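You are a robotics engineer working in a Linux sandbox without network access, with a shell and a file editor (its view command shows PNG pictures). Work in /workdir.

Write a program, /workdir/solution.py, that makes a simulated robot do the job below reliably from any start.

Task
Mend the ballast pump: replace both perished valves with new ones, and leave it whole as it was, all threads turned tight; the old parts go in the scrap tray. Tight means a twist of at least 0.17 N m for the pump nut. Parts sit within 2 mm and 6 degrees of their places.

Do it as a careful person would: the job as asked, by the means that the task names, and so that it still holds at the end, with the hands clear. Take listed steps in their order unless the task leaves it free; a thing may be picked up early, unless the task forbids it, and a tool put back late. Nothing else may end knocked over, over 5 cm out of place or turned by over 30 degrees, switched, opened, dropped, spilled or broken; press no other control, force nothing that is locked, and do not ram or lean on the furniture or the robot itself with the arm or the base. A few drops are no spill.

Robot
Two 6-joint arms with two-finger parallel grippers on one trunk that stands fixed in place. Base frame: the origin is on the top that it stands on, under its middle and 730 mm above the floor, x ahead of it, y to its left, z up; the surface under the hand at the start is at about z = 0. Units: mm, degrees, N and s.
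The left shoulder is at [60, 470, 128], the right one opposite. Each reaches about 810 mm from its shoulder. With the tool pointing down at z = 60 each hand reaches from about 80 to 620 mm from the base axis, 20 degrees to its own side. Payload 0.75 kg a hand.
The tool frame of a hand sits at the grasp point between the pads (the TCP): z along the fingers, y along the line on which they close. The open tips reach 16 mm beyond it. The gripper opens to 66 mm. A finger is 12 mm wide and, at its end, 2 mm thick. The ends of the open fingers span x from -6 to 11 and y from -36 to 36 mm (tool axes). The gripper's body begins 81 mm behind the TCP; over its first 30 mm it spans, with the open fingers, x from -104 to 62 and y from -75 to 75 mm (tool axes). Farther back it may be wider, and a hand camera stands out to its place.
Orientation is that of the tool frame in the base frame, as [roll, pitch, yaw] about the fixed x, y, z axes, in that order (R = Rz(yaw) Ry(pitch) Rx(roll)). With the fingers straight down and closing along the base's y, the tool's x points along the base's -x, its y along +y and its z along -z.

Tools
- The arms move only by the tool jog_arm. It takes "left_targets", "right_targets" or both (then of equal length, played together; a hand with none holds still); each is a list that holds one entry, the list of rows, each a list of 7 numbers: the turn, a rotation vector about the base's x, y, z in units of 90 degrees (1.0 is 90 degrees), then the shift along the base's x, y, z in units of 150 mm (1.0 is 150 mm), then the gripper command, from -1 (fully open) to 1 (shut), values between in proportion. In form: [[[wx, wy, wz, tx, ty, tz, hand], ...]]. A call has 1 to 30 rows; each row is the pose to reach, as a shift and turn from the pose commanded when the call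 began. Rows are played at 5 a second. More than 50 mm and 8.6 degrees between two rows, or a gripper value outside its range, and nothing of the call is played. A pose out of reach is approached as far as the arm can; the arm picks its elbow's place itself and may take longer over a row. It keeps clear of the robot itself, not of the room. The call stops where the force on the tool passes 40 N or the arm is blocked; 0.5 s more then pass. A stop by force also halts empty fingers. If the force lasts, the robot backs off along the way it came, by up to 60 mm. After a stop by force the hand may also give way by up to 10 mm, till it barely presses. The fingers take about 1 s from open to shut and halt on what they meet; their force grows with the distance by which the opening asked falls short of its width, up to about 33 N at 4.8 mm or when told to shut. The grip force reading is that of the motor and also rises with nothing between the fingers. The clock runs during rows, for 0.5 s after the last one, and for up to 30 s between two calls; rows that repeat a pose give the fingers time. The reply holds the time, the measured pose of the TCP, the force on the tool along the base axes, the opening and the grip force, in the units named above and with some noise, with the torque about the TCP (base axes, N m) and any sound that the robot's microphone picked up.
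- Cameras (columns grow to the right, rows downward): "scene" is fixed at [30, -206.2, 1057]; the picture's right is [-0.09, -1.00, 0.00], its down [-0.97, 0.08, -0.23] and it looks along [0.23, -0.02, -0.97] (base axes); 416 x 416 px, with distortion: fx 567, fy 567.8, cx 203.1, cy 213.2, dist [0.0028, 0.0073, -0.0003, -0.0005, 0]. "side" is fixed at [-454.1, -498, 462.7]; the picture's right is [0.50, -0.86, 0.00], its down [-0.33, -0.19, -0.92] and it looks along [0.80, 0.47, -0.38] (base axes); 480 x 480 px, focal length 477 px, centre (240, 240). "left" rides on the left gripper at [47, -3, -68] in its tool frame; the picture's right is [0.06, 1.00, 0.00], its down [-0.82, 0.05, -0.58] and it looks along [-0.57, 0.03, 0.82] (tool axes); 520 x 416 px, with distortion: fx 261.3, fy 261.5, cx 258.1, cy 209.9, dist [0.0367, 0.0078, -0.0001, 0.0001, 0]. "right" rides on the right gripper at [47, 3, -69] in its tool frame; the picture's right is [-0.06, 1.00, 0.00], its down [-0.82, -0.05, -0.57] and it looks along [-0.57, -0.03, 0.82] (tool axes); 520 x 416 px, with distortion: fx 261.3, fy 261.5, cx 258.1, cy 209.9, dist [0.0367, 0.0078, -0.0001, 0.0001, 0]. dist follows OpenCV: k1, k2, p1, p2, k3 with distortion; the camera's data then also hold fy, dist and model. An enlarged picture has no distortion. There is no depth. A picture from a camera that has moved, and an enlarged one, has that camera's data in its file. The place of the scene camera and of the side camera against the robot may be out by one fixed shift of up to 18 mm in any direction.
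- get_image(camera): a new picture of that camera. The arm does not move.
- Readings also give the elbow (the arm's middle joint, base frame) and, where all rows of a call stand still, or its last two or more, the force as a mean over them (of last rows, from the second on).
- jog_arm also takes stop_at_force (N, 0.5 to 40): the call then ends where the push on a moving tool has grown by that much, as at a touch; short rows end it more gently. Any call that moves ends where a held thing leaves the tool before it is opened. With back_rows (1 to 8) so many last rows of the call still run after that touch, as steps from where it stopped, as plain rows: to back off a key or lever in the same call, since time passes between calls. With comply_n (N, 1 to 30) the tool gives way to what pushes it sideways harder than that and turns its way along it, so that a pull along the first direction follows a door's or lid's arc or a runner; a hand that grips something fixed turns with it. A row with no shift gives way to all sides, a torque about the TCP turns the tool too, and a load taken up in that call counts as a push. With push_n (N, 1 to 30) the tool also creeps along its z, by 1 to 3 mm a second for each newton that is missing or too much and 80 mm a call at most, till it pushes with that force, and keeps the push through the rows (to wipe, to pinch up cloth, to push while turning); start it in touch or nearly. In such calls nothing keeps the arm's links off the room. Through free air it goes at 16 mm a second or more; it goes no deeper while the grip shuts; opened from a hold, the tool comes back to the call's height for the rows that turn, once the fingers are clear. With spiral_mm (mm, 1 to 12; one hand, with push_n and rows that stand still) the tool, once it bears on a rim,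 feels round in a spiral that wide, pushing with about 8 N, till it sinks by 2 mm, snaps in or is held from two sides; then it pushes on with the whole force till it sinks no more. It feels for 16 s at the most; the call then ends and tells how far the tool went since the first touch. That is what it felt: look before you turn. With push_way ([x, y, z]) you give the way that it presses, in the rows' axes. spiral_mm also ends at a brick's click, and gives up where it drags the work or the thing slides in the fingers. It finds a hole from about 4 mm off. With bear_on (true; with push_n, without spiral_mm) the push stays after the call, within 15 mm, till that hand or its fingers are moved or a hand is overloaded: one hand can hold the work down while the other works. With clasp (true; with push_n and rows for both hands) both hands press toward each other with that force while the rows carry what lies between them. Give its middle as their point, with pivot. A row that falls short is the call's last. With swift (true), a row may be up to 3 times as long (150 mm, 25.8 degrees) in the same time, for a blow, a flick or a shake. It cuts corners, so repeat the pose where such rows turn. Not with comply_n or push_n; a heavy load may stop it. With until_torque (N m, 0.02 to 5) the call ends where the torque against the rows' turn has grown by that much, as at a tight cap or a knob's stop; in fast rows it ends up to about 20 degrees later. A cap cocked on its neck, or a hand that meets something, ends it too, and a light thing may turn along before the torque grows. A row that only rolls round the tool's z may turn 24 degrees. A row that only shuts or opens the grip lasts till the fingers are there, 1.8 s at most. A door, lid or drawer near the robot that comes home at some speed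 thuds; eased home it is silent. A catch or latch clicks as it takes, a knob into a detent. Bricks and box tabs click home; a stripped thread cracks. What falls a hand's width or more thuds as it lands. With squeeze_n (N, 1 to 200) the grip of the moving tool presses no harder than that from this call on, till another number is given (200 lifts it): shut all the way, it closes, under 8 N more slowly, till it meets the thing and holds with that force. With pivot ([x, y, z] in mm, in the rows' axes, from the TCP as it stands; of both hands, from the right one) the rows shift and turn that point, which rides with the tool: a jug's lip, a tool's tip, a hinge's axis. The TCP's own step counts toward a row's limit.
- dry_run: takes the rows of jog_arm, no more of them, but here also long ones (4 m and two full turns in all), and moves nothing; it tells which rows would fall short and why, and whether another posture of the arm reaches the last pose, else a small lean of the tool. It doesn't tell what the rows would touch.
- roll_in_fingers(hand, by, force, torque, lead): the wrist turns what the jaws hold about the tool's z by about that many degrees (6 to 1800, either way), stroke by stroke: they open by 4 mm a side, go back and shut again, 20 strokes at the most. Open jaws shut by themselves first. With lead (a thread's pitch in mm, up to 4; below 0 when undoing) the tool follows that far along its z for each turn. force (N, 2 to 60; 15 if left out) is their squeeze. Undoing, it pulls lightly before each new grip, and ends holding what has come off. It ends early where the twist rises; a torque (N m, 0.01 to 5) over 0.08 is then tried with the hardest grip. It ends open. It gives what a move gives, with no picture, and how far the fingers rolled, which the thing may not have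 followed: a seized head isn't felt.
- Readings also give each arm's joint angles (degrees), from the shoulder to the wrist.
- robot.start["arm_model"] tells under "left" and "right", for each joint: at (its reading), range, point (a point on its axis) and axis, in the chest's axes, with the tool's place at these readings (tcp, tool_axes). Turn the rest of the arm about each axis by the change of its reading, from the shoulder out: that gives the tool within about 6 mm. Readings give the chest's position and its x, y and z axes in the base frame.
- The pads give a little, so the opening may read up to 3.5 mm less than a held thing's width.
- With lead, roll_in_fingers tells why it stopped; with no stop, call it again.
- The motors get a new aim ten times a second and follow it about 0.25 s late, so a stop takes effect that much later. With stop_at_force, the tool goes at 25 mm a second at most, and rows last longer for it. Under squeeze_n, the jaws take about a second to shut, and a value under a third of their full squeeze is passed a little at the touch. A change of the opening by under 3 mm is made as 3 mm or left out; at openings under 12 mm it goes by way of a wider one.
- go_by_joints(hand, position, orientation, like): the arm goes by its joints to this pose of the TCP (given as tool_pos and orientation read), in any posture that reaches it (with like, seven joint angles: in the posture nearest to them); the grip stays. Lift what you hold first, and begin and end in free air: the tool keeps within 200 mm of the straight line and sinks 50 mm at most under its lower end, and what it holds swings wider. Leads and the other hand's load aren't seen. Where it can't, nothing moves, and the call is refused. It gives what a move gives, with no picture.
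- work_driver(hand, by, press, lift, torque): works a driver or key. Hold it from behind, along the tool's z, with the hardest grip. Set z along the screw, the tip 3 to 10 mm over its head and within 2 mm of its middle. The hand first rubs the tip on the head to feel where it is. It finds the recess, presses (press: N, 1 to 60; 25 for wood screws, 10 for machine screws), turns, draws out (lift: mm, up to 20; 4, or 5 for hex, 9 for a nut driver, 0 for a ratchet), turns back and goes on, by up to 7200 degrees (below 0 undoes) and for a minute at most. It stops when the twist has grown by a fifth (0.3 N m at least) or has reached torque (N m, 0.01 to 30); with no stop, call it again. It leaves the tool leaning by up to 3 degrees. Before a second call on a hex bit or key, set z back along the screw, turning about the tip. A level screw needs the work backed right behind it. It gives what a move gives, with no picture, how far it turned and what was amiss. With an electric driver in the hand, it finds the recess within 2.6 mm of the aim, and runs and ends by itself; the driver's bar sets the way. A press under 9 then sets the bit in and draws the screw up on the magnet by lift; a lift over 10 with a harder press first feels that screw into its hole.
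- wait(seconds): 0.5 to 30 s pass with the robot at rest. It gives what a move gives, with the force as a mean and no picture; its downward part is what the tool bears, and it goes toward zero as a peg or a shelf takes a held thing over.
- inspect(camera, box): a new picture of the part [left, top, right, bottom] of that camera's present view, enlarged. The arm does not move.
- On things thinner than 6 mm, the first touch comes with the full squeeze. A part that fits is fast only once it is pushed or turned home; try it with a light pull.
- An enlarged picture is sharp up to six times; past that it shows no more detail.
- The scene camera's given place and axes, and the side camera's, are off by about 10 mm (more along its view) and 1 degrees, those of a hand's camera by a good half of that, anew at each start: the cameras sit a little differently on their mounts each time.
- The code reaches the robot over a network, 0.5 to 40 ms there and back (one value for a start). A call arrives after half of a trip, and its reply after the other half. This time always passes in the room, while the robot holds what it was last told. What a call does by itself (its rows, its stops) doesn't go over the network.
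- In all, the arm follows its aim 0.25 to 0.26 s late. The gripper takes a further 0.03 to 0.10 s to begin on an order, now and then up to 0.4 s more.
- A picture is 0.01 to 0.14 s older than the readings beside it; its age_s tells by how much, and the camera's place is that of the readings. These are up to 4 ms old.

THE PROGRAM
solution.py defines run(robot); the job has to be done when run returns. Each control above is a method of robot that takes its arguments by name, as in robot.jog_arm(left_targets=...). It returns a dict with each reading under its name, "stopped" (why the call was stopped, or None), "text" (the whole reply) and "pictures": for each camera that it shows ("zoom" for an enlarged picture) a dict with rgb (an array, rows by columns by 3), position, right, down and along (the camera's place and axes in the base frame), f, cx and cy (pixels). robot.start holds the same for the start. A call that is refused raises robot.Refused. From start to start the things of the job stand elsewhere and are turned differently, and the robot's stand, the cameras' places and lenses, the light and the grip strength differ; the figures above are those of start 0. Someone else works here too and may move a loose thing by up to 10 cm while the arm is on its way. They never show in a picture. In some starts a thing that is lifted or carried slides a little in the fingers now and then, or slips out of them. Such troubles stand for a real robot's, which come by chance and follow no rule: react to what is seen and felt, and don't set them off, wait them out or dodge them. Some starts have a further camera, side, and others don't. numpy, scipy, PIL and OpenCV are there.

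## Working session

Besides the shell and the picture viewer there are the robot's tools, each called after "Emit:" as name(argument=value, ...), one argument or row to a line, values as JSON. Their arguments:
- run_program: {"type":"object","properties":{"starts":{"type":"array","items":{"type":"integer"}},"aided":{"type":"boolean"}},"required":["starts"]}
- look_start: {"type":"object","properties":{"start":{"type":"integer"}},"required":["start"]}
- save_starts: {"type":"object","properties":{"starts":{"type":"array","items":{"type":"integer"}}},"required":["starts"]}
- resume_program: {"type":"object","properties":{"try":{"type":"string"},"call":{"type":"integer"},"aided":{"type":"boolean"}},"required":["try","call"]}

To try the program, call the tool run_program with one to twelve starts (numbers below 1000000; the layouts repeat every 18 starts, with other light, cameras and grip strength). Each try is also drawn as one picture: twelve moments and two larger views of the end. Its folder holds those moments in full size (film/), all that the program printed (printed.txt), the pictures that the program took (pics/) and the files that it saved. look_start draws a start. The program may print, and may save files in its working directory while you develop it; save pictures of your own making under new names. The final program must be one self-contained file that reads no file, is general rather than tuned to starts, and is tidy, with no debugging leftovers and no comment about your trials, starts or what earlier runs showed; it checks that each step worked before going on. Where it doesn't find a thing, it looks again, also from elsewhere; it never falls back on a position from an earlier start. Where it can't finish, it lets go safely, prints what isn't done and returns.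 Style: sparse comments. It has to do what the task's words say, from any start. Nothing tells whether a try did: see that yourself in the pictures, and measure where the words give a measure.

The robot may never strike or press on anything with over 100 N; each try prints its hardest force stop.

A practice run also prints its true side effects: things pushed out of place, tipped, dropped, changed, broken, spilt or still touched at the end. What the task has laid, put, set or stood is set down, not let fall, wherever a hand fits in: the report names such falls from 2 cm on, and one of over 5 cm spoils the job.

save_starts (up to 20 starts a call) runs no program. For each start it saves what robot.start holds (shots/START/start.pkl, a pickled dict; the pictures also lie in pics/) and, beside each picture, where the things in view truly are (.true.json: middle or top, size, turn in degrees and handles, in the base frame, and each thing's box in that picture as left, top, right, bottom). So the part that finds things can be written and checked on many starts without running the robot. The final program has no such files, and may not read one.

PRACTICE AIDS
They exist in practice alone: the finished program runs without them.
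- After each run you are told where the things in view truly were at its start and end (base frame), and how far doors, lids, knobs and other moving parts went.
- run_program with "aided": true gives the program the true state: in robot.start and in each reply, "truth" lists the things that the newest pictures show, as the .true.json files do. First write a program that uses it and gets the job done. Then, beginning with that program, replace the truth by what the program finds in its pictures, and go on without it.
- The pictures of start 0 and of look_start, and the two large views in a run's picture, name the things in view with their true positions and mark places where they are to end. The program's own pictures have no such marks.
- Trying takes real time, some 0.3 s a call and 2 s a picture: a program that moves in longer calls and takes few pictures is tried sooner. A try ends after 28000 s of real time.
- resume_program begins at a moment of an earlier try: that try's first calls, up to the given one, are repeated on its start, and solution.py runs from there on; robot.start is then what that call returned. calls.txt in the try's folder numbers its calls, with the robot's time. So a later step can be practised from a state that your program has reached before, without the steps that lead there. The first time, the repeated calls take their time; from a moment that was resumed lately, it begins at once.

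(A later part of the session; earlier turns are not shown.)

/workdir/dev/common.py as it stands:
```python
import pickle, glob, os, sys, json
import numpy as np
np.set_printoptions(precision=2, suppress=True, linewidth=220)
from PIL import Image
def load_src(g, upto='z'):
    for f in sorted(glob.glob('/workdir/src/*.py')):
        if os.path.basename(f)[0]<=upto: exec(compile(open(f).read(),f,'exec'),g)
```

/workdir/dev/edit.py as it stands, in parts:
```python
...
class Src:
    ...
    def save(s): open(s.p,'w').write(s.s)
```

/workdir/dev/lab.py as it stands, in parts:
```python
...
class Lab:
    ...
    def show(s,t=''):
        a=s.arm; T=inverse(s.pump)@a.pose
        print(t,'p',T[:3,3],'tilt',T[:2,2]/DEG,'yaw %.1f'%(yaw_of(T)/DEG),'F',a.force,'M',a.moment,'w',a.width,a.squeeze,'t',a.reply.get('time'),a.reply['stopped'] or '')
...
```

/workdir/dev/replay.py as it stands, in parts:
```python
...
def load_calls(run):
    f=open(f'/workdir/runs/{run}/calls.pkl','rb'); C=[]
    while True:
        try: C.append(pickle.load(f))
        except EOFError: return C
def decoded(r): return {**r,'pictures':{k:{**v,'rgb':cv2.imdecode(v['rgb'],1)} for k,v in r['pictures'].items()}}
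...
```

Emit:
run_program(
  starts=[13,96,108,109,110,111,112,115,117,120,123,125],
  aided=true,
)

```text
start 13: the program ran to its end; ended at 1427 s after 933 calls; force stops 0; side effects: none; picture: runs/030_start13/film.png
truly, at the start (base frame, mm): new valve middle [217.0, -302.0, 12.0], turned -103.0 degrees; new valve middle [200.0, -173.0, 12.0], turned 131.0 degrees; valve plate middle [320.0, -100.0, 52.0], turned -90.0 degrees; pump head middle [312.0, -100.0, 70.0], turned -90.0 degrees; clamp bar middle [320.0, -100.0, 86.0], turned -90.0 degrees; pump nut middle [320.0, -55.0, 96.0], turned -90.0 degrees; pump nut middle [320.0, -145.0, 96.0], turned -90.0 degrees; scrap tray top [299.0, -272.0, 4.0], turned 73.0 degrees; large gear middle [340.0, 446.0, 38.0], turned -90.0 degrees; large gear middle [340.0, 524.0, 38.0], turned -90.0 degrees; gear holder middle [340.0, 485.0, 10.0], turned -90.0 degrees; scrap tray middle [299.0, -272.0, 11.0], turned -107.0 degrees; bar rest middle [460.0, 310.0, 7.0], turned -90.0 degrees; bearing bar middle [460.0, 290.0, 17.0], turned -90.0 degrees; bronze bush middle [235.0, 350.0, 8.0], turned -90.0 degrees; leaflet middle [639.0, 320.0, 133.0], turned -90.0 degrees
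truly, at the end (base frame, mm): new valve middle [320.0, -117.0, 50.0], turned -88.0 degrees; new valve middle [320.0, -83.0, 50.0], turned 90.0 degrees; valve plate middle [320.0, -99.0, 52.0], turned -90.0 degrees; pump head middle [312.0, -99.0, 70.0], turned -90.0 degrees; clamp bar middle [320.0, -100.0, 85.0], turned -90.0 degrees; pump nut middle [320.0, -55.0, 96.0], turned 37.0 degrees; pump nut middle [320.0, -145.0, 96.0], turned 112.0 degrees; perished valve middle [292.0, -312.0, 16.0], turned -91.0 degrees; perished valve middle [297.0, -270.0, 16.0], turned -91.0 degrees; scrap tray top [295.0, -292.0, 4.0], turned 85.0 degrees; large gear middle [340.0, 446.0, 38.0], turned -90.0 degrees; large gear middle [340.0, 524.0, 38.0], turned -90.0 degrees; gear holder middle [340.0, 485.0, 10.0], turned -90.0 degrees; drive joint middle [375.0, 95.0, 15.0], turned -90.0 degrees; gearbox nut middle [307.0, 95.0, 7.0], turned -90.0 degrees; bar rest middle [460.0, 310.0, 7.0], turned -90.0 degrees
Mishap: the arm was stopped: stopped in row 6 (right hand): the held thing left the tool; the commanded pose is now the measured one
END ok

start 96: the program ran to its end; ended at 1496 s after 1040 calls; force stops 0; side effects: none; picture: runs/030_start96/film.png
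truly, at the start (base frame, mm): new valve middle [234.0, 8.0, 12.0], turned -130.0 degrees; new valve middle [171.0, -154.0, 12.0], turned -55.0 degrees; valve plate middle [270.0, -100.0, 52.0], turned -90.0 degrees; pump head middle [262.0, -100.0, 70.0], turned -90.0 degrees; clamp bar middle [270.0, -100.0, 86.0], turned -90.0 degrees; pump nut middle [270.0, -55.0, 96.0], turned -90.0 degrees; pump nut middle [270.0, -145.0, 96.0], turned -90.0 degrees; scrap tray top [215.0, -248.0, 4.0], turned 112.0 degrees; large gear middle [290.0, 446.0, 38.0], turned -90.0 degrees; large gear middle [290.0, 524.0, 38.0], turned -90.0 degrees; gear holder middle [290.0, 485.0, 10.0], turned -90.0 degrees; scrap tray middle [215.0, -248.0, 11.0], turned -68.0 degrees; bearing bar middle [410.0, 290.0, 17.0], turned -90.0 degrees; bar rest middle [410.0, 310.0, 7.0], turned -90.0 degrees; bronze bush middle [185.0, 295.0, 8.0], turned -90.0 degrees; leaflet middle [574.0, -219.0, 133.0], turned -99.0 degrees
truly, at the end (base frame, mm): new valve middle [270.0, -83.0, 50.0], turned -90.0 degrees; new valve middle [270.0, -117.0, 50.0], turned -90.0 degrees; valve plate middle [270.0, -99.0, 52.0], turned -90.0 degrees; pump head middle [262.0, -99.0, 70.0], turned -90.0 degrees; clamp bar middle [271.0, -100.0, 85.0], turned -90.0 degrees; pump nut middle [270.0, -55.0, 96.0], turned -6.0 degrees; pump nut middle [270.0, -145.0, 96.0], turned 72.0 degrees; perished valve middle [221.0, -267.0, 16.0], turned -59.0 degrees; perished valve middle [207.0, -228.0, 16.0], turned 95.0 degrees; scrap tray top [216.0, -248.0, 4.0], turned 112.0 degrees; large gear middle [290.0, 446.0, 38.0], turned -90.0 degrees; large gear middle [290.0, 524.0, 38.0], turned -90.0 degrees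; drive joint middle [325.0, 95.0, 15.0], turned -90.0 degrees; gearbox nut middle [257.0, 95.0, 7.0], turned -90.0 degrees; gear holder middle [290.0, 485.0, 10.0], turned -90.0 degrees; gearbox nut middle [195.0, 95.0, 7.0], turned -90.0 degrees
END ok

start 108: the program ran to its end; ended at 1322 s after 890 calls; force stops 0; side effects: none; picture: runs/030_start108/film.png
truly, at the start (base frame, mm): new valve middle [365.0, -50.0, 12.0], turned 24.0 degrees; new valve middle [139.0, -50.0, 12.0], turned 115.0 degrees; valve plate middle [270.0, -100.0, 52.0], turned -90.0 degrees; pump head middle [261.0, -100.0, 70.0], turned -90.0 degrees; clamp bar middle [270.0, -100.0, 86.0], turned -90.0 degrees; pump nut middle [270.0, -55.0, 96.0], turned -90.0 degrees; pump nut middle [270.0, -145.0, 96.0], turned -90.0 degrees; scrap tray top [76.0, -256.0, 4.0], turned 119.0 degrees; leaflet middle [563.0, -264.0, 133.0], turned -102.0 degrees; leaflet middle [589.0, 320.0, 133.0], turned -90.0 degrees; bar rest middle [410.0, 310.0, 7.0], turned -90.0 degrees; bearing bar middle [410.0, 290.0, 17.0], turned -90.0 degrees; beacon mast middle [322.0, -607.0, 31.0], turned -90.0 degrees; snorkel mast middle [322.0, -645.0, 34.0], turned -90.0 degrees; scrap tray middle [76.0, -256.0, 11.0], turned -61.0 degrees; mast holder middle [322.0, -645.0, 9.0], turned -90.0 degrees
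truly, at the end (base frame, mm): new valve middle [270.0, -83.0, 50.0], turned 90.0 degrees; valve plate middle [270.0, -100.0, 52.0], turned -90.0 degrees; pump head middle [261.0, -100.0, 70.0], turned -90.0 degrees; clamp bar middle [270.0, -101.0, 85.0], turned -90.0 degrees; pump nut middle [270.0, -55.0, 96.0], turned 114.0 degrees; pump nut middle [270.0, -145.0, 96.0], turned 74.0 degrees; perished valve middle [68.0, -240.0, 16.0], turned -61.0 degrees; perished valve middle [87.0, -273.0, 16.0], turned -61.0 degrees; scrap tray top [76.0, -256.0, 4.0], turned 120.0 degrees; leaflet middle [589.0, 320.0, 133.0], turned -90.0 degrees; drive joint middle [325.0, 95.0, 15.0], turned -90.0 degrees; gearbox nut middle [257.0, 95.0, 7.0], turned -90.0 degrees; bar rest middle [410.0, 310.0, 7.0], turned -90.0 degrees; bearing bar middle [410.0, 290.0, 17.0], turned -90.0 degrees; gearbox nut middle [195.0, 95.0, 7.0], turned -90.0 degrees; drive joint middle [380.0, 95.0, 15.0], turned -90.0 degrees
END ok

start 109: the program ran to its end; ended at 1283 s after 842 calls; force stops 0; side effects: none; picture: runs/030_start109/film.png
truly, at the start (base frame, mm): new valve middle [330.0, -65.0, 12.0], turned 74.0 degrees; new valve middle [228.0, -6.0, 12.0], turned 23.0 degrees; valve plate middle [220.0, -100.0, 52.0], turned -90.0 degrees; pump head middle [212.0, -100.0, 70.0], turned -90.0 degrees; clamp bar middle [220.0, -100.0, 86.0], turned -90.0 degrees; pump nut middle [220.0, -55.0, 96.0], turned -90.0 degrees; pump nut middle [220.0, -145.0, 96.0], turned -90.0 degrees; scrap tray top [234.0, -320.0, 4.0], turned 149.0 degrees; large gear middle [240.0, 446.0, 38.0], turned -90.0 degrees; large gear middle [240.0, 524.0, 38.0], turned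 -90.0 degrees; gear holder middle [240.0, 485.0, 10.0], turned -90.0 degrees; scrap tray middle [234.0, -320.0, 11.0], turned -31.0 degrees; bearing bar middle [360.0, 290.0, 17.0], turned -90.0 degrees; bar rest middle [360.0, 310.0, 7.0], turned -90.0 degrees; leaflet middle [539.0, 320.0, 133.0], turned -90.0 degrees; leaflet middle [552.0, -261.0, 133.0], turned -93.0 degrees
truly, at the end (base frame, mm): new valve middle [220.0, -83.0, 50.0], turned 90.0 degrees; valve plate middle [220.0, -99.0, 52.0], turned -90.0 degrees; pump head middle [211.0, -100.0, 70.0], turned -90.0 degrees; clamp bar middle [220.0, -101.0, 85.0], turned -90.0 degrees; pump nut middle [220.0, -55.0, 96.0], turned -149.0 degrees; pump nut middle [220.0, -145.0, 96.0], turned 60.0 degrees; perished valve middle [251.0, -329.0, 16.0], turned 150.0 degrees; perished valve middle [218.0, -309.0, 16.0], turned 149.0 degrees; scrap tray top [234.0, -319.0, 4.0], turned 149.0 degrees; drive joint middle [275.0, 95.0, 15.0], turned -90.0 degrees; gearbox nut middle [207.0, 95.0, 7.0], turned -90.0 degrees; gearbox nut middle [145.0, 95.0, 7.0], turned -90.0 degrees; large gear middle [240.0, 446.0, 38.0], turned -90.0 degrees; drive joint middle [330.0, 95.0, 15.0], turned -90.0 degrees; large gear middle [240.0, 524.0, 38.0], turned -90.0 degrees; gear holder middle [240.0, 485.0, 10.0], turned -90.0 degrees
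END ok

start 110: the program ran to its end; ended at 1310 s after 869 calls; force stops 0; side effects: none; picture: runs/030_start110/film.png
truly, at the start (base frame, mm): new valve middle [312.0, -7.0, 12.0], turned -90.0 degrees; new valve middle [298.0, 33.0, 12.0], turned -105.0 degrees; valve plate middle [320.0, -100.0, 52.0], turned -90.0 degrees; pump head middle [311.0, -100.0, 70.0], turned -90.0 degrees; clamp bar middle [320.0, -100.0, 86.0], turned -90.0 degrees; pump nut middle [320.0, -55.0, 96.0], turned -90.0 degrees; pump nut middle [320.0, -145.0, 96.0], turned -90.0 degrees; scrap tray top [284.0, -240.0, 4.0], turned -21.0 degrees; gearbox nut middle [307.0, 95.0, 7.0], turned -90.0 degrees; leaflet middle [555.0, -276.0, 133.0], turned -80.0 degrees; gearbox nut middle [245.0, 95.0, 7.0], turned -90.0 degrees; drive joint middle [375.0, 95.0, 15.0], turned -90.0 degrees; drive joint middle [430.0, 95.0, 15.0], turned -90.0 degrees; bronze bush middle [235.0, 185.0, 8.0], turned -90.0 degrees; beacon mast middle [372.0, -607.0, 31.0], turned -90.0 degrees; bronze bush middle [235.0, 240.0, 8.0], turned -90.0 degrees
truly, at the end (base frame, mm): new valve middle [320.0, -83.0, 50.0], turned -90.0 degrees; new valve middle [320.0, -117.0, 50.0], turned -92.0 degrees; valve plate middle [319.0, -100.0, 52.0], turned -90.0 degrees; pump head middle [311.0, -100.0, 70.0], turned -90.0 degrees; clamp bar middle [320.0, -100.0, 85.0], turned -90.0 degrees; pump nut middle [320.0, -55.0, 96.0], turned 39.0 degrees; pump nut middle [320.0, -145.0, 96.0], turned 70.0 degrees; perished valve middle [301.0, -245.0, 16.0], turned -180.0 degrees; perished valve middle [266.0, -233.0, 16.0], turned -30.0 degrees; scrap tray top [284.0, -240.0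, 4.0], turned -21.0 degrees; drive joint middle [375.0, 95.0, 15.0], turned -90.0 degrees; gearbox nut middle [307.0, 95.0, 7.0], turned -90.0 degrees; gearbox nut middle [245.0, 95.0, 7.0], turned -90.0 degrees; drive joint middle [430.0, 95.0, 15.0], turned -90.0 degrees; scrap tray middle [284.0, -240.0, 11.0], turned 159.0 degrees; bronze bush middle [235.0, 295.0, 8.0], turned -90.0 degrees
END ok

start 111: the program ran to its end; ended at 1368 s after 904 calls; force stops 0; side effects: none; picture: runs/030_start111/film.png
truly, at the start (base frame, mm): new valve middle [314.0, 11.0, 12.0], turned 38.0 degrees; new valve middle [20.0, -153.0, 12.0], turned 155.0 degrees; valve plate middle [220.0, -100.0, 52.0], turned -90.0 degrees; pump head middle [212.0, -100.0, 70.0], turned -90.0 degrees; clamp bar middle [220.0, -100.0, 86.0], turned -90.0 degrees; pump nut middle [220.0, -55.0, 96.0], turned -90.0 degrees; pump nut middle [220.0, -145.0, 96.0], turned -90.0 degrees; scrap tray top [286.0, -325.0, 4.0], turned 106.0 degrees; large gear middle [240.0, 446.0, 38.0], turned -90.0 degrees; large gear middle [240.0, 524.0, 38.0], turned -90.0 degrees; gear holder middle [240.0, 485.0, 10.0], turned -90.0 degrees; scrap tray middle [286.0, -325.0, 11.0], turned -74.0 degrees; bearing bar middle [360.0, 290.0, 17.0], turned -90.0 degrees; bar rest middle [360.0, 310.0, 7.0], turned -90.0 degrees; leaflet middle [539.0, 320.0, 133.0], turned -90.0 degrees; bronze bush middle [135.0, 350.0, 8.0], turned -90.0 degrees
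truly, at the end (base frame, mm): new valve middle [220.0, -117.0, 50.0], turned 90.0 degrees; new valve middle [220.0, -83.0, 50.0], turned -90.0 degrees; valve plate middle [220.0, -99.0, 52.0], turned -90.0 degrees; pump head middle [211.0, -100.0, 70.0], turned -90.0 degrees; clamp bar middle [220.0, -99.0, 85.0], turned -90.0 degrees; pump nut middle [220.0, -55.0, 96.0], turned 117.0 degrees; pump nut middle [220.0, -145.0, 96.0], turned 42.0 degrees; perished valve middle [294.0, -343.0, 16.0], turned -61.0 degrees; perished valve middle [281.0, -305.0, 16.0], turned -91.0 degrees; scrap tray top [286.0, -325.0, 4.0], turned 106.0 degrees; drive joint middle [275.0, 95.0, 15.0], turned -90.0 degrees; gearbox nut middle [207.0, 95.0, 7.0], turned -90.0 degrees; gearbox nut middle [145.0, 95.0, 7.0], turned -90.0 degrees; large gear middle [240.0, 446.0, 38.0], turned -90.0 degrees; large gear middle [240.0, 524.0, 38.0], turned -90.0 degrees; drive joint middle [330.0, 95.0, 15.0], turned -90.0 degrees
END ok

start 112: the program ran to its end; ended at 1288 s after 871 calls; force stops 0; side effects: none; picture: runs/030_start112/film.png
truly, at the start (base frame, mm): new valve middle [200.0, 1.0, 12.0], turned -15.0 degrees; new valve middle [138.0, -116.0, 12.0], turned 81.0 degrees; valve plate middle [220.0, -100.0, 52.0], turned -90.0 degrees; pump head middle [212.0, -100.0, 70.0], turned -90.0 degrees; clamp bar middle [220.0, -100.0, 86.0], turned -90.0 degrees; pump nut middle [220.0, -55.0, 96.0], turned -90.0 degrees; pump nut middle [220.0, -145.0, 96.0], turned -90.0 degrees; scrap tray top [241.0, -308.0, 4.0], turned 76.0 degrees; large gear middle [240.0, 446.0, 38.0], turned -90.0 degrees; large gear middle [240.0, 524.0, 38.0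], turned -90.0 degrees; gear holder middle [240.0, 485.0, 10.0], turned -90.0 degrees; scrap tray middle [241.0, -308.0, 11.0], turned -104.0 degrees; bearing bar middle [360.0, 290.0, 17.0], turned -90.0 degrees; bar rest middle [360.0, 310.0, 7.0], turned -90.0 degrees; leaflet middle [539.0, 320.0, 133.0], turned -90.0 degrees; leaflet middle [509.0, -175.0, 133.0], turned -99.0 degrees
truly, at the end (base frame, mm): new valve middle [220.0, -117.0, 50.0], turned 90.0 degrees; new valve middle [220.0, -83.0, 50.0], turned 91.0 degrees; valve plate middle [220.0, -99.0, 52.0], turned -90.0 degrees; pump head middle [211.0, -100.0, 70.0], turned -90.0 degrees; clamp bar middle [220.0, -99.0, 85.0], turned -90.0 degrees; pump nut middle [220.0, -55.0, 96.0], turned 57.0 degrees; pump nut middle [220.0, -145.0, 96.0], turned 49.0 degrees; perished valve middle [237.0, -327.0, 16.0], turned -121.0 degrees; perished valve middle [246.0, -289.0, 16.0], turned -103.0 degrees; scrap tray top [241.0, -308.0, 4.0], turned 76.0 degrees; drive joint middle [275.0, 95.0, 15.0], turned -90.0 degrees; gearbox nut middle [207.0, 95.0, 7.0], turned -90.0 degrees; gearbox nut middle [145.0, 95.0, 7.0], turned -90.0 degrees; large gear middle [240.0, 446.0, 38.0], turned -90.0 degrees; large gear middle [240.0, 524.0, 38.0], turned -90.0 degrees; drive joint middle [330.0, 95.0, 15.0], turned -90.0 degrees
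END ok

start 115: the program ran to its end; ended at 1365 s after 930 calls; force stops 0; side effects: none; picture: runs/030_start115/film.png
truly, at the start (base frame, mm): new valve middle [240.0, -121.0, 12.0], turned 96.0 degrees; new valve middle [215.0, -300.0, 12.0], turned 86.0 degrees; valve plate middle [320.0, -100.0, 52.0], turned -90.0 degrees; pump head middle [312.0, -100.0, 70.0], turned -90.0 degrees; clamp bar middle [320.0, -100.0, 86.0], turned -90.0 degrees; pump nut middle [320.0, -55.0, 96.0], turned -90.0 degrees; pump nut middle [320.0, -145.0, 96.0], turned -90.0 degrees; scrap tray top [403.0, -303.0, 4.0], turned 110.0 degrees; large gear middle [340.0, 446.0, 38.0], turned -90.0 degrees; large gear middle [340.0, 524.0, 38.0], turned -90.0 degrees; gear holder middle [340.0, 485.0, 10.0], turned -90.0 degrees; scrap tray middle [403.0, -303.0, 11.0], turned -70.0 degrees; bronze bush middle [235.0, 350.0, 8.0], turned -90.0 degrees; bronze bush middle [235.0, 295.0, 8.0], turned -90.0 degrees; bearing bar middle [460.0, 290.0, 17.0], turned -90.0 degrees; bar rest middle [460.0, 310.0, 7.0], turned -90.0 degrees
truly, at the end (base frame, mm): new valve middle [320.0, -83.0, 50.0], turned 90.0 degrees; new valve middle [320.0, -117.0, 50.0], turned 89.0 degrees; valve plate middle [320.0, -99.0, 52.0], turned -90.0 degrees; pump head middle [311.0, -100.0, 70.0], turned -90.0 degrees; clamp bar middle [320.0, -100.0, 85.0], turned -90.0 degrees; pump nut middle [320.0, -55.0, 96.0], turned 58.0 degrees; pump nut middle [320.0, -145.0, 96.0], turned 37.0 degrees; perished valve middle [410.0, -321.0, 16.0], turned -60.0 degrees; perished valve middle [396.0, -283.0, 16.0], turned -60.0 degrees; scrap tray top [403.0, -303.0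, 4.0], turned 110.0 degrees; drive joint middle [375.0, 95.0, 15.0], turned -90.0 degrees; gearbox nut middle [307.0, 95.0, 7.0], turned -90.0 degrees; large gear middle [340.0, 446.0, 38.0], turned -90.0 degrees; large gear middle [340.0, 524.0, 38.0], turned -90.0 degrees; gearbox nut middle [245.0, 95.0, 7.0], turned -90.0 degrees; drive joint middle [430.0, 95.0, 15.0], turned -90.0 degrees
END ok

start 117: the program ran to its end; ended at 1517 s after 1045 calls; force stops 0; side effects: none; picture: runs/030_start117/film.png
truly, at the start (base frame, mm): new valve middle [192.0, -11.0, 12.0], turned -16.0 degrees; new valve middle [209.0, -135.0, 12.0], turned 152.0 degrees; valve plate middle [270.0, -150.0, 52.0], turned -90.0 degrees; pump head middle [262.0, -150.0, 70.0], turned -90.0 degrees; clamp bar middle [270.0, -150.0, 86.0], turned -90.0 degrees; pump nut middle [270.0, -105.0, 96.0], turned -90.0 degrees; pump nut middle [270.0, -195.0, 96.0], turned -90.0 degrees; scrap tray top [117.0, -156.0, 4.0], turned 99.0 degrees; large gear middle [290.0, 474.0, 38.0], turned -90.0 degrees; large gear middle [290.0, 396.0, 38.0], turned -90.0 degrees; gear holder middle [290.0, 435.0, 10.0], turned -90.0 degrees; bronze bush middle [185.0, 300.0, 8.0], turned -90.0 degrees; bar rest middle [410.0, 260.0, 7.0], turned -90.0 degrees; bearing bar middle [410.0, 240.0, 17.0], turned -90.0 degrees; leaflet middle [476.0, -247.0, 133.0], turned -101.0 degrees; bronze bush middle [185.0, 245.0, 8.0], turned -90.0 degrees
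truly, at the end (base frame, mm): new valve middle [270.0, -167.0, 50.0], turned -91.0 degrees; new valve middle [270.0, -133.0, 50.0], turned -90.0 degrees; valve plate middle [270.0, -149.0, 52.0], turned -90.0 degrees; pump head middle [261.0, -150.0, 70.0], turned -90.0 degrees; clamp bar middle [269.0, -150.0, 85.0], turned -90.0 degrees; pump nut middle [270.0, -105.0, 96.0], turned 38.0 degrees; pump nut middle [270.0, -195.0, 96.0], turned 55.0 degrees; perished valve middle [114.0, -133.0, 16.0], turned -61.0 degrees; perished valve middle [117.0, -173.0, 16.0], turned -91.0 degrees; scrap tray top [117.0, -156.0, 4.0], turned 99.0 degrees; drive joint middle [325.0, 45.0, 15.0], turned -90.0 degrees; gearbox nut middle [257.0, 45.0, 7.0], turned -90.0 degrees; large gear middle [290.0, 474.0, 38.0], turned -90.0 degrees; leaflet middle [476.0, -247.0, 133.0], turned -101.0 degrees; scrap tray middle [117.0, -156.0, 11.0], turned -81.0 degrees; gearbox nut middle [195.0, 45.0, 7.0], turned -90.0 degrees
Mishap: the new valve is not seen in the hand
Mishap: the new valve is not seen in the hand
END ok

start 120: the program ran to its end; ended at 1369 s after 918 calls; force stops 0; side effects: none; picture: runs/030_start120/film.png
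truly, at the start (base frame, mm): new valve middle [190.0, -139.0, 12.0], turned -37.0 degrees; new valve middle [216.0, -46.0, 12.0], turned -177.0 degrees; valve plate middle [320.0, -100.0, 52.0], turned -90.0 degrees; pump head middle [312.0, -100.0, 70.0], turned -90.0 degrees; clamp bar middle [320.0, -100.0, 86.0], turned -90.0 degrees; pump nut middle [320.0, -55.0, 96.0], turned -90.0 degrees; pump nut middle [320.0, -145.0, 96.0], turned -90.0 degrees; scrap tray top [351.0, -317.0, 4.0], turned 67.0 degrees; large gear middle [340.0, 446.0, 38.0], turned -90.0 degrees; large gear middle [340.0, 524.0, 38.0], turned -90.0 degrees; gear holder middle [340.0, 485.0, 10.0], turned -90.0 degrees; scrap tray middle [351.0, -317.0, 11.0], turned -113.0 degrees; beacon mast middle [372.0, -607.0, 31.0], turned -90.0 degrees; snorkel mast middle [372.0, -645.0, 34.0], turned -90.0 degrees; bearing bar middle [460.0, 290.0, 17.0], turned -90.0 degrees; bar rest middle [460.0, 310.0, 7.0], turned -90.0 degrees
truly, at the end (base frame, mm): new valve middle [320.0, -83.0, 50.0], turned -91.0 degrees; new valve middle [320.0, -117.0, 50.0], turned -90.0 degrees; valve plate middle [320.0, -99.0, 52.0], turned -90.0 degrees; pump head middle [311.0, -100.0, 70.0], turned -90.0 degrees; clamp bar middle [319.0, -100.0, 85.0], turned -90.0 degrees; pump nut middle [320.0, -55.0, 96.0], turned 73.0 degrees; pump nut middle [320.0, -145.0, 96.0], turned 70.0 degrees; perished valve middle [344.0, -336.0, 16.0], turned -104.0 degrees; perished valve middle [360.0, -297.0, 16.0], turned -120.0 degrees; scrap tray top [352.0, -317.0, 4.0], turned 67.0 degrees; large gear middle [340.0, 446.0, 38.0], turned -90.0 degrees; large gear middle [340.0, 524.0, 38.0], turned -90.0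 degrees; drive joint middle [375.0, 95.0, 15.0], turned -90.0 degrees; gearbox nut middle [307.0, 95.0, 7.0], turned -90.0 degrees; gear holder middle [340.0, 485.0, 10.0], turned -90.0 degrees; gearbox nut middle [245.0, 95.0, 7.0], turned -90.0 degrees
END ok

start 123: the program ran to its end; ended at 1444 s after 999 calls; force stops 0; side effects: none; picture: runs/030_start123/film.png
truly, at the start (base frame, mm): new valve middle [166.0, -311.0, 12.0], turned 33.0 degrees; new valve middle [155.0, -146.0, 12.0], turned -2.0 degrees; valve plate middle [320.0, -150.0, 52.0], turned -90.0 degrees; pump head middle [311.0, -150.0, 70.0], turned -90.0 degrees; clamp bar middle [320.0, -150.0, 86.0], turned -90.0 degrees; pump nut middle [320.0, -105.0, 96.0], turned -90.0 degrees; pump nut middle [320.0, -195.0, 96.0], turned -90.0 degrees; scrap tray top [311.0, -301.0, 4.0], turned -17.0 degrees; large gear middle [340.0, 474.0, 38.0], turned -90.0 degrees; large gear middle [340.0, 396.0, 38.0], turned -90.0 degrees; gear holder middle [340.0, 435.0, 10.0], turned -90.0 degrees; scrap tray middle [311.0, -301.0, 11.0], turned 163.0 degrees; leaflet middle [563.0, -182.0, 133.0], turned -86.0 degrees; bar rest middle [460.0, 260.0, 7.0], turned -90.0 degrees; bearing bar middle [460.0, 240.0, 17.0], turned -90.0 degrees; bronze bush middle [235.0, 300.0, 8.0], turned -90.0 degrees
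truly, at the end (base frame, mm): new valve middle [320.0, -133.0, 50.0], turned 91.0 degrees; new valve middle [320.0, -167.0, 50.0], turned 91.0 degrees; valve plate middle [320.0, -150.0, 52.0], turned -90.0 degrees; pump head middle [312.0, -150.0, 70.0], turned -90.0 degrees; clamp bar middle [320.0, -150.0, 85.0], turned -90.0 degrees; pump nut middle [320.0, -105.0, 96.0], turned 9.0 degrees; pump nut middle [320.0, -195.0, 96.0], turned 82.0 degrees; perished valve middle [292.0, -293.0, 16.0], turned 151.0 degrees; perished valve middle [329.0, -306.0, 16.0], turned -180.0 degrees; scrap tray top [311.0, -301.0, 4.0], turned -17.0 degrees; large gear middle [340.0, 474.0, 38.0], turned -90.0 degrees; large gear middle [340.0, 396.0, 38.0], turned -90.0 degrees; gear holder middle [340.0, 435.0, 10.0], turned -90.0 degrees; drive joint middle [375.0, 45.0, 15.0], turned -90.0 degrees; gearbox nut middle [307.0, 45.0, 7.0], turned -90.0 degrees; leaflet middle [563.0, -182.0, 133.0], turned -86.0 degrees
END ok

start 125: the program ran to its end; ended at 1378 s after 947 calls; force stops 0; side effects: none; picture: runs/030_start125/film.png
truly, at the start (base frame, mm): new valve middle [377.0, 7.0, 12.0], turned -167.0 degrees; new valve middle [147.0, -21.0, 12.0], turned 47.0 degrees; valve plate middle [320.0, -100.0, 52.0], turned -90.0 degrees; pump head middle [311.0, -100.0, 70.0], turned -90.0 degrees; clamp bar middle [320.0, -100.0, 86.0], turned -90.0 degrees; pump nut middle [320.0, -55.0, 96.0], turned -90.0 degrees; pump nut middle [320.0, -145.0, 96.0], turned -90.0 degrees; scrap tray top [330.0, -255.0, 4.0], turned 66.0 degrees; gearbox nut middle [307.0, 95.0, 7.0], turned -90.0 degrees; gearbox nut middle [245.0, 95.0, 7.0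], turned -90.0 degrees; scrap tray middle [330.0, -255.0, 11.0], turned -114.0 degrees; drive joint middle [375.0, 95.0, 15.0], turned -90.0 degrees; drive joint middle [430.0, 95.0, 15.0], turned -90.0 degrees; bronze bush middle [235.0, 185.0, 8.0], turned -90.0 degrees; bronze bush middle [235.0, 240.0, 8.0], turned -90.0 degrees; leaflet middle [609.0, -202.0, 133.0], turned -79.0 degrees
truly, at the end (base frame, mm): new valve middle [320.0, -117.0, 50.0], turned -91.0 degrees; new valve middle [320.0, -83.0, 50.0], turned 89.0 degrees; valve plate middle [320.0, -100.0, 52.0], turned -90.0 degrees; pump head middle [312.0, -99.0, 70.0], turned -90.0 degrees; clamp bar middle [320.0, -99.0, 85.0], turned -90.0 degrees; pump nut middle [320.0, -55.0, 96.0], turned 79.0 degrees; pump nut middle [320.0, -145.0, 96.0], turned 70.0 degrees; perished valve middle [338.0, -235.0, 16.0], turned -150.0 degrees; perished valve middle [321.0, -273.0, 16.0], turned -90.0 degrees; scrap tray top [330.0, -255.0, 4.0], turned 66.0 degrees; drive joint middle [375.0, 95.0, 15.0], turned -90.0 degrees; gearbox nut middle [307.0, 95.0, 7.0], turned -90.0 degrees; gearbox nut middle [245.0, 95.0, 7.0], turned -90.0 degrees; drive joint middle [430.0, 95.0, 15.0], turned -90.0 degrees; scrap tray middle [330.0, -255.0, 11.0], turned -114.0 degrees; bronze bush middle [235.0, 295.0, 8.0], turned -90.0 degrees
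END ok
```

```bash
cd /workdir && cp -r src src_v6 && python3 dev/stats.py 030
```

```text
030_start108 END ok | tries 8:1 9:1 10:1 11:1 12:1 13:1 14:1 0.33/22 0.33/27 | bills 5 Fz 17.3
030_start109 END ok | tries 8:1 9:1 10:1 11:1 12:1 13:1 14:1 0.32/9 0.33/14 | bills 4 Fz 16.1
      [8] moved new valve upright bench [371.6 -88.1 0.0] t[0.0 0.0] y-3.2 Fa
      [12] SLID clamp bar #552 [-2.5 -0.3 3.9 0.1 0.2 -0.0] [-2.4 -0.4 3.9]
030_start110 END ok | tries 8:1 9:2 10:1 11:1 12:1 13:1 14:1 0.35/23 0.32/9 | bills 3 Fz 16.6
      [9] SLID new valve #426 [0.6 0.1 -3.1 -0.1 1.7 -0.0] [1.4 0.2 -3.1]
030_start111 END ok | tries 8:1 9:1 10:1 11:1 12:1 13:1 14:1 0.34/15 0.32/15 | bills 5 Fz 18.4
      [8] moved new valve upright bench [218.6 55.6 0.0] t[0.0 0.0] y-8.3 Fal
030_start112 END ok | tries 8:2 9:1 10:1 11:1 12:1 13:1 14:1 0.33/15 0.35/13 | bills 6 Fz 17.7
      [11] SLID pump head #543 [-0.3 -0.0 6.6 -0.0 0.5 0.2] [-0.1 0.0 6.6]
030_start115 END ok | tries 8:2 9:1 10:1 11:1 12:1 13:1 14:1 0.33/16 0.34/9 | bills 5 Fz 16.4
      [12] SLID clamp bar #608 [-2.6 -0.2 -1.6 -0.0 2.9 0.1] [-1.6 -0.2 -1.7]
030_start117 END ok | tries 8:1 8:1 8:1 9:1 10:1 11:1 12:1 13:1 14:1 0.33/17 0.34/16 | bills 6 Fz 18.0
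      [8] the new valve is not seen in the hand
      [8] the new valve is not seen in the hand
      [8] EXAM #466 new valve near [191 -27 -0] -> ('upright', 'bench', '[189.3 -26.8 7.8] t[0.0 0.0] y-31.1') [([199.0, -31.0, 12.0], -48.0, 0), ([209.0, -135.0, 12.0], 152.0, 0)] cpu 9
030_start120 END ok | tries 8:1 9:1 10:1 11:1 12:1 13:1 14:1 0.33/20 0.34/23 | bills 7 Fz 16.8
      [9] moved new valve upright bench [245.3 -135.9 0.0] t[0.0 0.0] y-12.0 
030_start123 END ok | tries 8:2 9:1 10:1 11:1 12:1 13:1 14:1 0.34/24 0.33/7 | bills 6 Fz 16.0
030_start125 END ok | tries 8:2 9:2 10:1 11:2 12:1 13:1 14:1 0.33/11 0.33/19 | bills 5 Fz 17.2
030_start13 END ok | tries 8:1 9:1 10:1 11:1 12:1 13:1 14:1 0.33/13 0.33/18 | bills 5 Fz 21.3
      [1] !! heard: thud
      [1] #98 l; the commanded pose is now the measured one
      [1] the arm was stopped: stopped in row 6 (right hand): the held thing left the tool; the commanded pose is now the measured one
      [1] EXAM #113 nut near [282 -169 0] -> ('upright', 'bench', '[292.2 -186.4 6.7] t[0.0 0.0] y-38.0') [([320.0, -55.0, 96.0], -90.0, 0), ([294.0, -192.0, 7.0], 159.0, 0)] cpu 9
      [6] moved scrap tray upright bench [294.5 -285.8 0.0] t[0.0 0.0] y85.3 
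030_start96 END ok | tries 8:1 9:2 10:1 11:1 12:1 13:1 14:1 0.33/10 0.32/7 | bills 6 Fz 14.7
```

```bash
cd /workdir && cat dev/lg.sh; dev/lg.sh 030_start117 8 | cut -c1-190 | grep -v "^ *#" | head -90
```

```text
#!/bin/bash
# lg.sh RUN FIRSTSTEP [LASTSTEP]
awk -v a=$2 -v b=${3:-$2} '/^==== STEP/{k=$3} k>=a&&k<=b' /workdir/runs/$1/log.txt | sed 's/^ *//' | cut -c1-${W:-170}
==== STEP 8 at call 395: fit a new valve
> fit_valve new valve
> put_back new valve
> mount new valve
> take new valve
> reach_for new valve
> best_grasp new valve
= best_grasp new valve upright bench [180.9 -6.5 0.0] t[0.0 0.0] y1.5  cpu 0.3 
> locate new valve
fit #399 orange share 1.00 n 20 d [2.2 -1.0 -0.0 0.0 0.0 0.3] at [183.1 -7.5 -0.0] t[0.0 -0.0] y1.8
= locate new valve upright bench [183.1 -7.5 -0.0] t[0.0 0.0] y1.5 True cpu 0.2 [([192.0, -11.0, 12.0], -16.0, 0), ([209.0, -135.0, 12.0], 152.0, 0)]
> locate new valve
fit #402 orange share 1.00 n 31 d [-0.1 -0.2 -0.2 0.1 0.0 1.9] at [183.0 -7.7 -0.2] t[0.0 -0.1] y3.4
= locate new valve upright bench [183.0 -7.7 -0.2] t[0.0 0.0] y1.5 True cpu 0.2 [([192.0, -11.0, 12.0], -16.0, 0), ([209.0, -135.0, 12.0], 152.0, 0)]
> descend
> lower
= reach_for new valve upright bench [183.0 -7.7 -0.2] t[0.0 0.0] y1.5  cpu 0.9 
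> close_on new valve
= close_on new valve upright bench [183.0 -7.7 -0.2] t[0.0 0.0] y1.5  cpu 0.0 
= take new valve upright hand [3.3 0.0 23.8] t[0.0 0.0] y-120.0  cpu 0.9 
> check_hold new valve
fit #413 orange share 1.00 n 10 d [-0.1 -0.0 0.3 -0.0 -0.1 0.0] at [263.3 -161.2 69.9] t[0.1 -0.3] y-89.2
fit #413 orange share 1.00 n 10 d [-0.0 -0.0 0.1 -0.0 -0.0 -0.0] at [263.3 -161.2 70.1] t[0.1 -0.4] y-89.2
= check_hold new valve upright hand [3.3 -0.0 23.9] t[0.0 -0.0] y-120.0 True cpu 0.1 [([270.0, -166.0, 68.0], 13.0, 1), ([209.0, -135.0, 12.0], 152.0, 0)]
> lower
> check_hold new valve
fit #423 orange share 0.00 n 0 d [0.2 -0.3 -0.2 0.0 0.1 -0.0] at [263.3 -161.8 68.9] t[0.5 0.0] y-89.1
= check_hold new valve upright hand [3.3 -0.0 23.9] t[0.0 -0.0] y-120.0 False cpu 0.0 [([270.0, -167.0, 67.0], 13.0, 1), ([209.0, -135.0, 12.0], 152.0, 0)]
TROUBLE in mount the new valve is not seen in the hand
TROUBLE in put_back the new valve is not seen in the hand
TROUBLE in fit_valve the new valve is not seen in the hand
> recover
> fit_valve new valve
> put_back new valve
> mount new valve
> take new valve
= take new valve upright hand [3.3 -0.0 23.9] t[0.0 -0.0] y-120.0  cpu 0.0 
> check_hold new valve
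fit #427 orange share 1.00 n 12 d [0.0 0.0 -0.0 -0.0 0.0 0.0] at [263.9 -160.0 70.5] t[0.5 0.3] y-89.2
fit #427 orange share 1.00 n 12 d [0.0 0.0 -0.0 -0.0 0.0 0.0] at [263.9 -160.0 70.5] t[0.6 0.3] y-89.2
= check_hold new valve upright hand [3.3 0.0 23.8] t[-0.0 -0.0] y-120.0 True cpu 0.1 [([270.0, -165.0, 68.0], 13.0, 1), ([209.0, -135.0, 12.0], 152.0, 0)]
> lower
> check_hold new valve
fit #436 orange share 0.00 n 0 d [-0.1 -0.3 -0.5 0.0 0.0 0.0] at [263.3 -161.5 68.2] t[0.2 0.0] y-89.3
= check_hold new valve upright hand [3.3 0.0 23.8] t[-0.0 -0.0] y-120.0 False cpu 0.0 [([269.0, -167.0, 66.0], 13.0, 0), ([209.0, -135.0, 12.0], 152.0, 0)]
TROUBLE in mount the new valve is not seen in the hand
TROUBLE in put_back the new valve is not seen in the hand
TROUBLE in fit_valve the new valve is not seen in the hand
> recover
> park new valve
> choose_spot new valve
> plan_parking
> plan_spot new valve
= plan_spot new valve upright hand [3.3 0.0 23.8] t[-0.0 -0.0] y-120.0  cpu 1.4 
= choose_spot new valve upright hand [3.3 0.0 23.8] t[-0.0 -0.0] y-120.0  cpu 1.7 
> take new valve
= take new valve upright hand [3.3 0.0 23.8] t[-0.0 -0.0] y-120.0  cpu 0.0 
> set_down new valve
> check_hold new valve
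fit #441 orange share 1.00 n 18 d [-0.7 -0.0 1.1 -0.0 -0.6 -0.0] at [193.1 -24.7 50.6] t[0.7 1.0] y-150.0
fit #441 orange share 1.00 n 18 d [-0.6 -0.0 1.0 -0.0 -0.2 -0.0] at [193.1 -24.7 50.7] t[0.4 0.8] y-149.9
= check_hold new valve upright hand [2.7 -0.0 24.8] t[0.2 -0.0] y-120.0 True cpu 0.1 [([201.0, -29.0, 50.0], -48.0, 1), ([209.0, -135.0, 12.0], 152.0, 0)]
> lower
> let_go new valve
= let_go new valve upright bench [191.8 -27.5 0.0] t[0.0 0.0] y-30.1  cpu 0.0 [([199.0, -31.0, 12.0], -48.0, 0), ([209.0, -135.0, 12.0], 152.0, 0)]
= set_down new valve upright bench [191.8 -27.5 0.0] t[0.0 0.0] y-30.1  cpu 0.2 
> locate new valve
fit #452 orange share 1.00 n 31 d [-0.7 -0.4 -0.2 0.1 -0.0 -2.0] at [191.0 -27.5 -0.2] t[-0.1 -0.1] y-32.1
= locate new valve upright bench [191.0 -27.5 -0.2] t[0.0 0.0] y-30.1 True cpu 0.2 [([199.0, -31.0, 12.0], -48.0, 0), ([209.0, -135.0, 12.0], 152.0, 0)]
= park new valve upright bench [191.0 -27.5 -0.2] t[0.0 0.0] y-30.1  cpu 2.1 
> examine new valve
> look_round new valve
= look_round new valve upright bench [191.0 -27.5 -0.2] t[0.0 0.0] y-30.1  cpu 0.7 
> enter new valve
= enter new valve upright bench [189.3 -26.8 0.0] t[0.0 0.0] y-31.1  cpu 0.0 
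= examine new valve upright bench [189.3 -26.8 0.0] t[0.0 0.0] y-31.1 True cpu 8.9 [([199.0, -31.0, 12.0], -48.0, 0), ([209.0, -135.0, 12.0], 152.0, 0)]
EXAM #466 new valve near [191 -27 -0] -> ('upright', 'bench', '[189.3 -26.8 7.8] t[0.0 0.0] y-31.1') [([199.0, -31.0, 12.0], -48.0, 0), ([209.0, -135.0, 12.0], 152.0, 0)]
> fit_valve new valve
> put_back new valve
> mount new valve
> take new valve
> reach_for new valve
> best_grasp new valve
= best_grasp new valve upright bench [189.3 -26.8 0.0] t[0.0 0.0] y-31.1  cpu 0.3 
> locate new valve
fit #469 orange share 1.00 n 20 d [1.4 0.4 -0.1 0.1 0.0 0.8] at [190.8 -27.2 -0.1] t[0.0 -0.1] y-30.2
= locate new valve upright bench [190.8 -27.2 -0.1] t[0.0 0.0] y-31.1 True cpu 0.2 [([199.0, -31.0, 12.0], -48.0, 0), ([209.0, -135.0, 12.0], 152.0, 0)]
> locate new valve
fit #472 orange share 1.00 n 31 d [0.2 0.1 -0.2 0.1 0.0 1.2] at [191.0 -27.2 -0.2] t[-0.0 -0.1] y-29.9
= locate new valve upright bench [191.0 -27.2 -0.2] t[0.0 0.0] y-31.1 True cpu 0.2 [([199.0, -31.0, 12.0], -48.0, 0), ([209.0, -135.0, 12.0], 152.0, 0)]
```

```bash
cd /workdir && cat dev/pics.py; dev/lg.sh 030_start117 8 | sed -n 20,62p | cut -c1-170
```

```text
"""registered pictures of a logged run"""
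import sys,re; sys.path.insert(0,'/workdir/dev')
from replay import *
def pictures(g,run,steps=None):
    """yield call, step, job (as at the step's start), picture, truth"""
    d=f'/workdir/runs/{run}'; ks=sorted(int(f[4:-4]) for f in os.listdir(d) if f.startswith('step'))
    R=Replay(run); P=g['Proxy'](R); jobs={k:g['load_job'](f'{d}/step{k}.pkl',P) for k in ks}; base=jobs[ks[0]][1]
    for i,k in enumerate(ks):
        if k==0 or (steps is not None and k not in steps): continue
        job,n=jobs[k]; end=jobs[ks[i+1]][1] if i+1<len(ks) else base+len(R.C)-1
        last=None
        for c in range(n-base+1,end-base+1):
            name,kw,r=R.C[c]
            if name in('jog_arm','wait'): last=r
            elif name=='get_image' and kw['camera']=='right':
                if last is not None: job.arm.read(last); last=None
                p=g['Picture'](decoded(r)['pictures']['right']); p.q,p.width=job.arm.q,job.arm.width
                yield c+base,k,job,job.eye.register(p),r.get('truth') or []
> descend
#403 632.4s [-76.4 140.2 45.3] t[-0.1 0.2] y-119.4 j6 12.3/12.0 F [0.7 2.4 2.8] T -0.02 w 26.5 0.0  
> lower
#404 633.9s [-77.1 140.4 35.3] t[-0.4 -0.2] y-119.4 j6 12.2/12.0 F [-0.4 -0.9 2.6] T 0.00 w 26.5 0.0  
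#405 635.2s [-76.6 140.3 28.8] t[-0.4 -0.3] y-119.5 j6 12.2/12.1 F [0.6 3.0 3.3] T -0.02 w 26.5 0.0  
#406 636.3s [-76.3 140.4 24.8] t[-0.4 -0.2] y-119.5 j6 12.2/12.1 F [1.2 2.1 3.6] T 0.03 w 26.5 0.0  
= reach_for new valve upright bench [183.0 -7.7 -0.2] t[0.0 0.0] y1.5  cpu 0.9 
> close_on new valve
#407 637.5s [-76.3 140.5 24.5] t[-0.4 -0.1] y-119.4 j6 12.1/12.0 F [0.8 3.3 0.9] T -0.03 w 14.5 32.2  
= close_on new valve upright bench [183.0 -7.7 -0.2] t[0.0 0.0] y1.5  cpu 0.0 
#408 639.0s [-77.0 139.3 28.2] t[-0.5 -0.4] y-119.4 j6 12.1/12.1 F [-0.8 0.1 -4.6] T -0.03 w 14.5 32.9  
= take new valve upright hand [3.3 0.0 23.8] t[0.0 0.0] y-120.0  cpu 0.9 
#409 640.4s [-77.9 137.6 53.5] t[-0.7 -0.5] y-119.1 j6 11.8/12.1 F [-0.3 -1.0 -4.8] T 0.01 w 14.5 33.0  
#410 644.5s [4.0 -12.1 86.8] t[-0.0 0.2] y-90.3 j6 -35.1/-34.8 F [4.6 6.6 -0.8] T -0.01 w 14.5 33.8  
#411 645.6s [0.0 -13.9 90.0] t[0.4 0.3] y-90.0 j6 -34.8/-34.4 F [4.6 7.0 -0.7] T -0.02 w 14.5 32.7  
#412 646.8s [-0.1 -13.7 81.5] t[-0.1 -0.3] y-90.0 j6 -34.8/-34.7 F [1.1 0.8 3.1] T -0.00 w 14.5 33.4  
> check_hold new valve
fit #413 orange share 1.00 n 10 d [-0.1 -0.0 0.3 -0.0 -0.1 0.0] at [263.3 -161.2 69.9] t[0.1 -0.3] y-89.2
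fit #413 orange share 1.00 n 10 d [-0.0 -0.0 0.1 -0.0 -0.0 -0.0] at [263.3 -161.2 70.1] t[0.1 -0.4] y-89.2
= check_hold new valve upright hand [3.3 -0.0 23.9] t[0.0 -0.0] y-120.0 True cpu 0.1 [([270.0, -166.0, 68.0], 13.0, 1), ([209.0, -135.0, 12.0], 152.0, 0)]
#414 648.1s [-0.7 -14.1 73.1] t[-0.1 -0.1] y-90.0 j6 -34.8/-34.8 F [1.0 0.5 2.6] T -0.05 w 14.5 33.2  
#415 649.2s [-0.3 -12.8 72.0] t[0.1 0.3] y-90.1 j6 -34.8/-34.9 F [-0.6 -1.0 1.4] T 0.02 w 14.5 33.1  
#416 650.3s [-0.9 -15.0 72.2] t[-0.1 -0.3] y-89.9 j6 -34.8/-35.0 F [-2.8 -5.1 -0.4] T 0.01 w 14.5 33.2  
#417 651.4s [-0.7 -14.8 72.4] t[-0.0 -0.3] y-89.9 j6 -34.8/-35.0 F [-3.6 -5.2 -1.3] T -0.02 w 14.5 32.9  
#418 652.6s [0.1 -13.7 73.3] t[-0.3 0.1] y-90.0 j6 -35.2/-35.1 F [-4.8 -4.6 -1.2] T 0.00 w 14.5 32.7  
> lower
#419 653.9s [1.1 -12.5 71.5] t[0.4 0.5] y-90.0 j6 -34.8/-34.6 F [1.0 1.3 3.4] T 0.01 w 14.5 33.1  
#420 655.2s [1.1 -12.6 69.3] t[0.4 0.3] y-90.1 j6 -34.7/-34.8 F [1.5 1.2 8.8] T -0.02 w 14.5 33.1  
#421 656.5s [0.8 -13.4 68.4] t[0.5 0.3] y-90.1 j6 -34.6/-34.7 F [0.1 -1.3 18.0] T -0.02 w 14.5 32.8  
#422 657.7s [-0.6 -14.2 80.1] t[0.3 0.2] y-89.9 j6 -34.8/-34.8 F [-1.5 -1.2 -4.4] T -0.01 w 14.5 32.7  
> check_hold new valve
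fit #423 orange share 0.00 n 0 d [0.2 -0.3 -0.2 0.0 0.1 -0.0] at [263.3 -161.8 68.9] t[0.5 0.0] y-89.1
= check_hold new valve upright hand [3.3 -0.0 23.9] t[0.0 -0.0] y-120.0 False cpu 0.0 [([270.0, -167.0, 67.0], 13.0, 1), ([209.0, -135.0, 12.0], 152.0, 0)]
TROUBLE in mount the new valve is not seen in the hand
TROUBLE in put_back the new valve is not seen in the hand
TROUBLE in fit_valve the new valve is not seen in the hand
> recover
> fit_valve new valve
> put_back new valve
> mount new valve
> take new valve
= take new valve upright hand [3.3 -0.0 23.9] t[0.0 -0.0] y-120.0  cpu 0.0 
#424 658.9s [0.5 -13.6 82.0] t[0.1 0.3] y-89.9 j6 -35.1/-34.8 F [-4.4 -6.2 -0.1] T -0.05 w 14.5 33.1  
```

```bash
cd /workdir && cat > dev/show.py <<'E'
"""python3 dev/show.py RUN call... : montage of logged pictures -> /tmp/show.png"""
import sys; sys.path.insert(0,'/workdir/dev')
from replay import *
C=load_calls(sys.argv[1]); ims=[]
for a in sys.argv[2:]:
    r=decoded(C[int(a)][2]); im=list(r['pictures'].values())[0]['rgb'].copy(); im=cv2.resize(im,(520,416)); cv2.putText(im,a,(5,25),0,0.8,(255,255,0),2); ims.append(im)
while len(ims)%min(3,len(ims)): ims.append(ims[0]*0)
n=min(3,len(ims)); Image.fromarray(np.vstack([np.hstack(ims[i:i+n]) for i in range(0,len(ims),n)])).save('/tmp/show.png')
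E
python3 dev/show.py 030_start117 413 423 441
```

```text
(no output)
```

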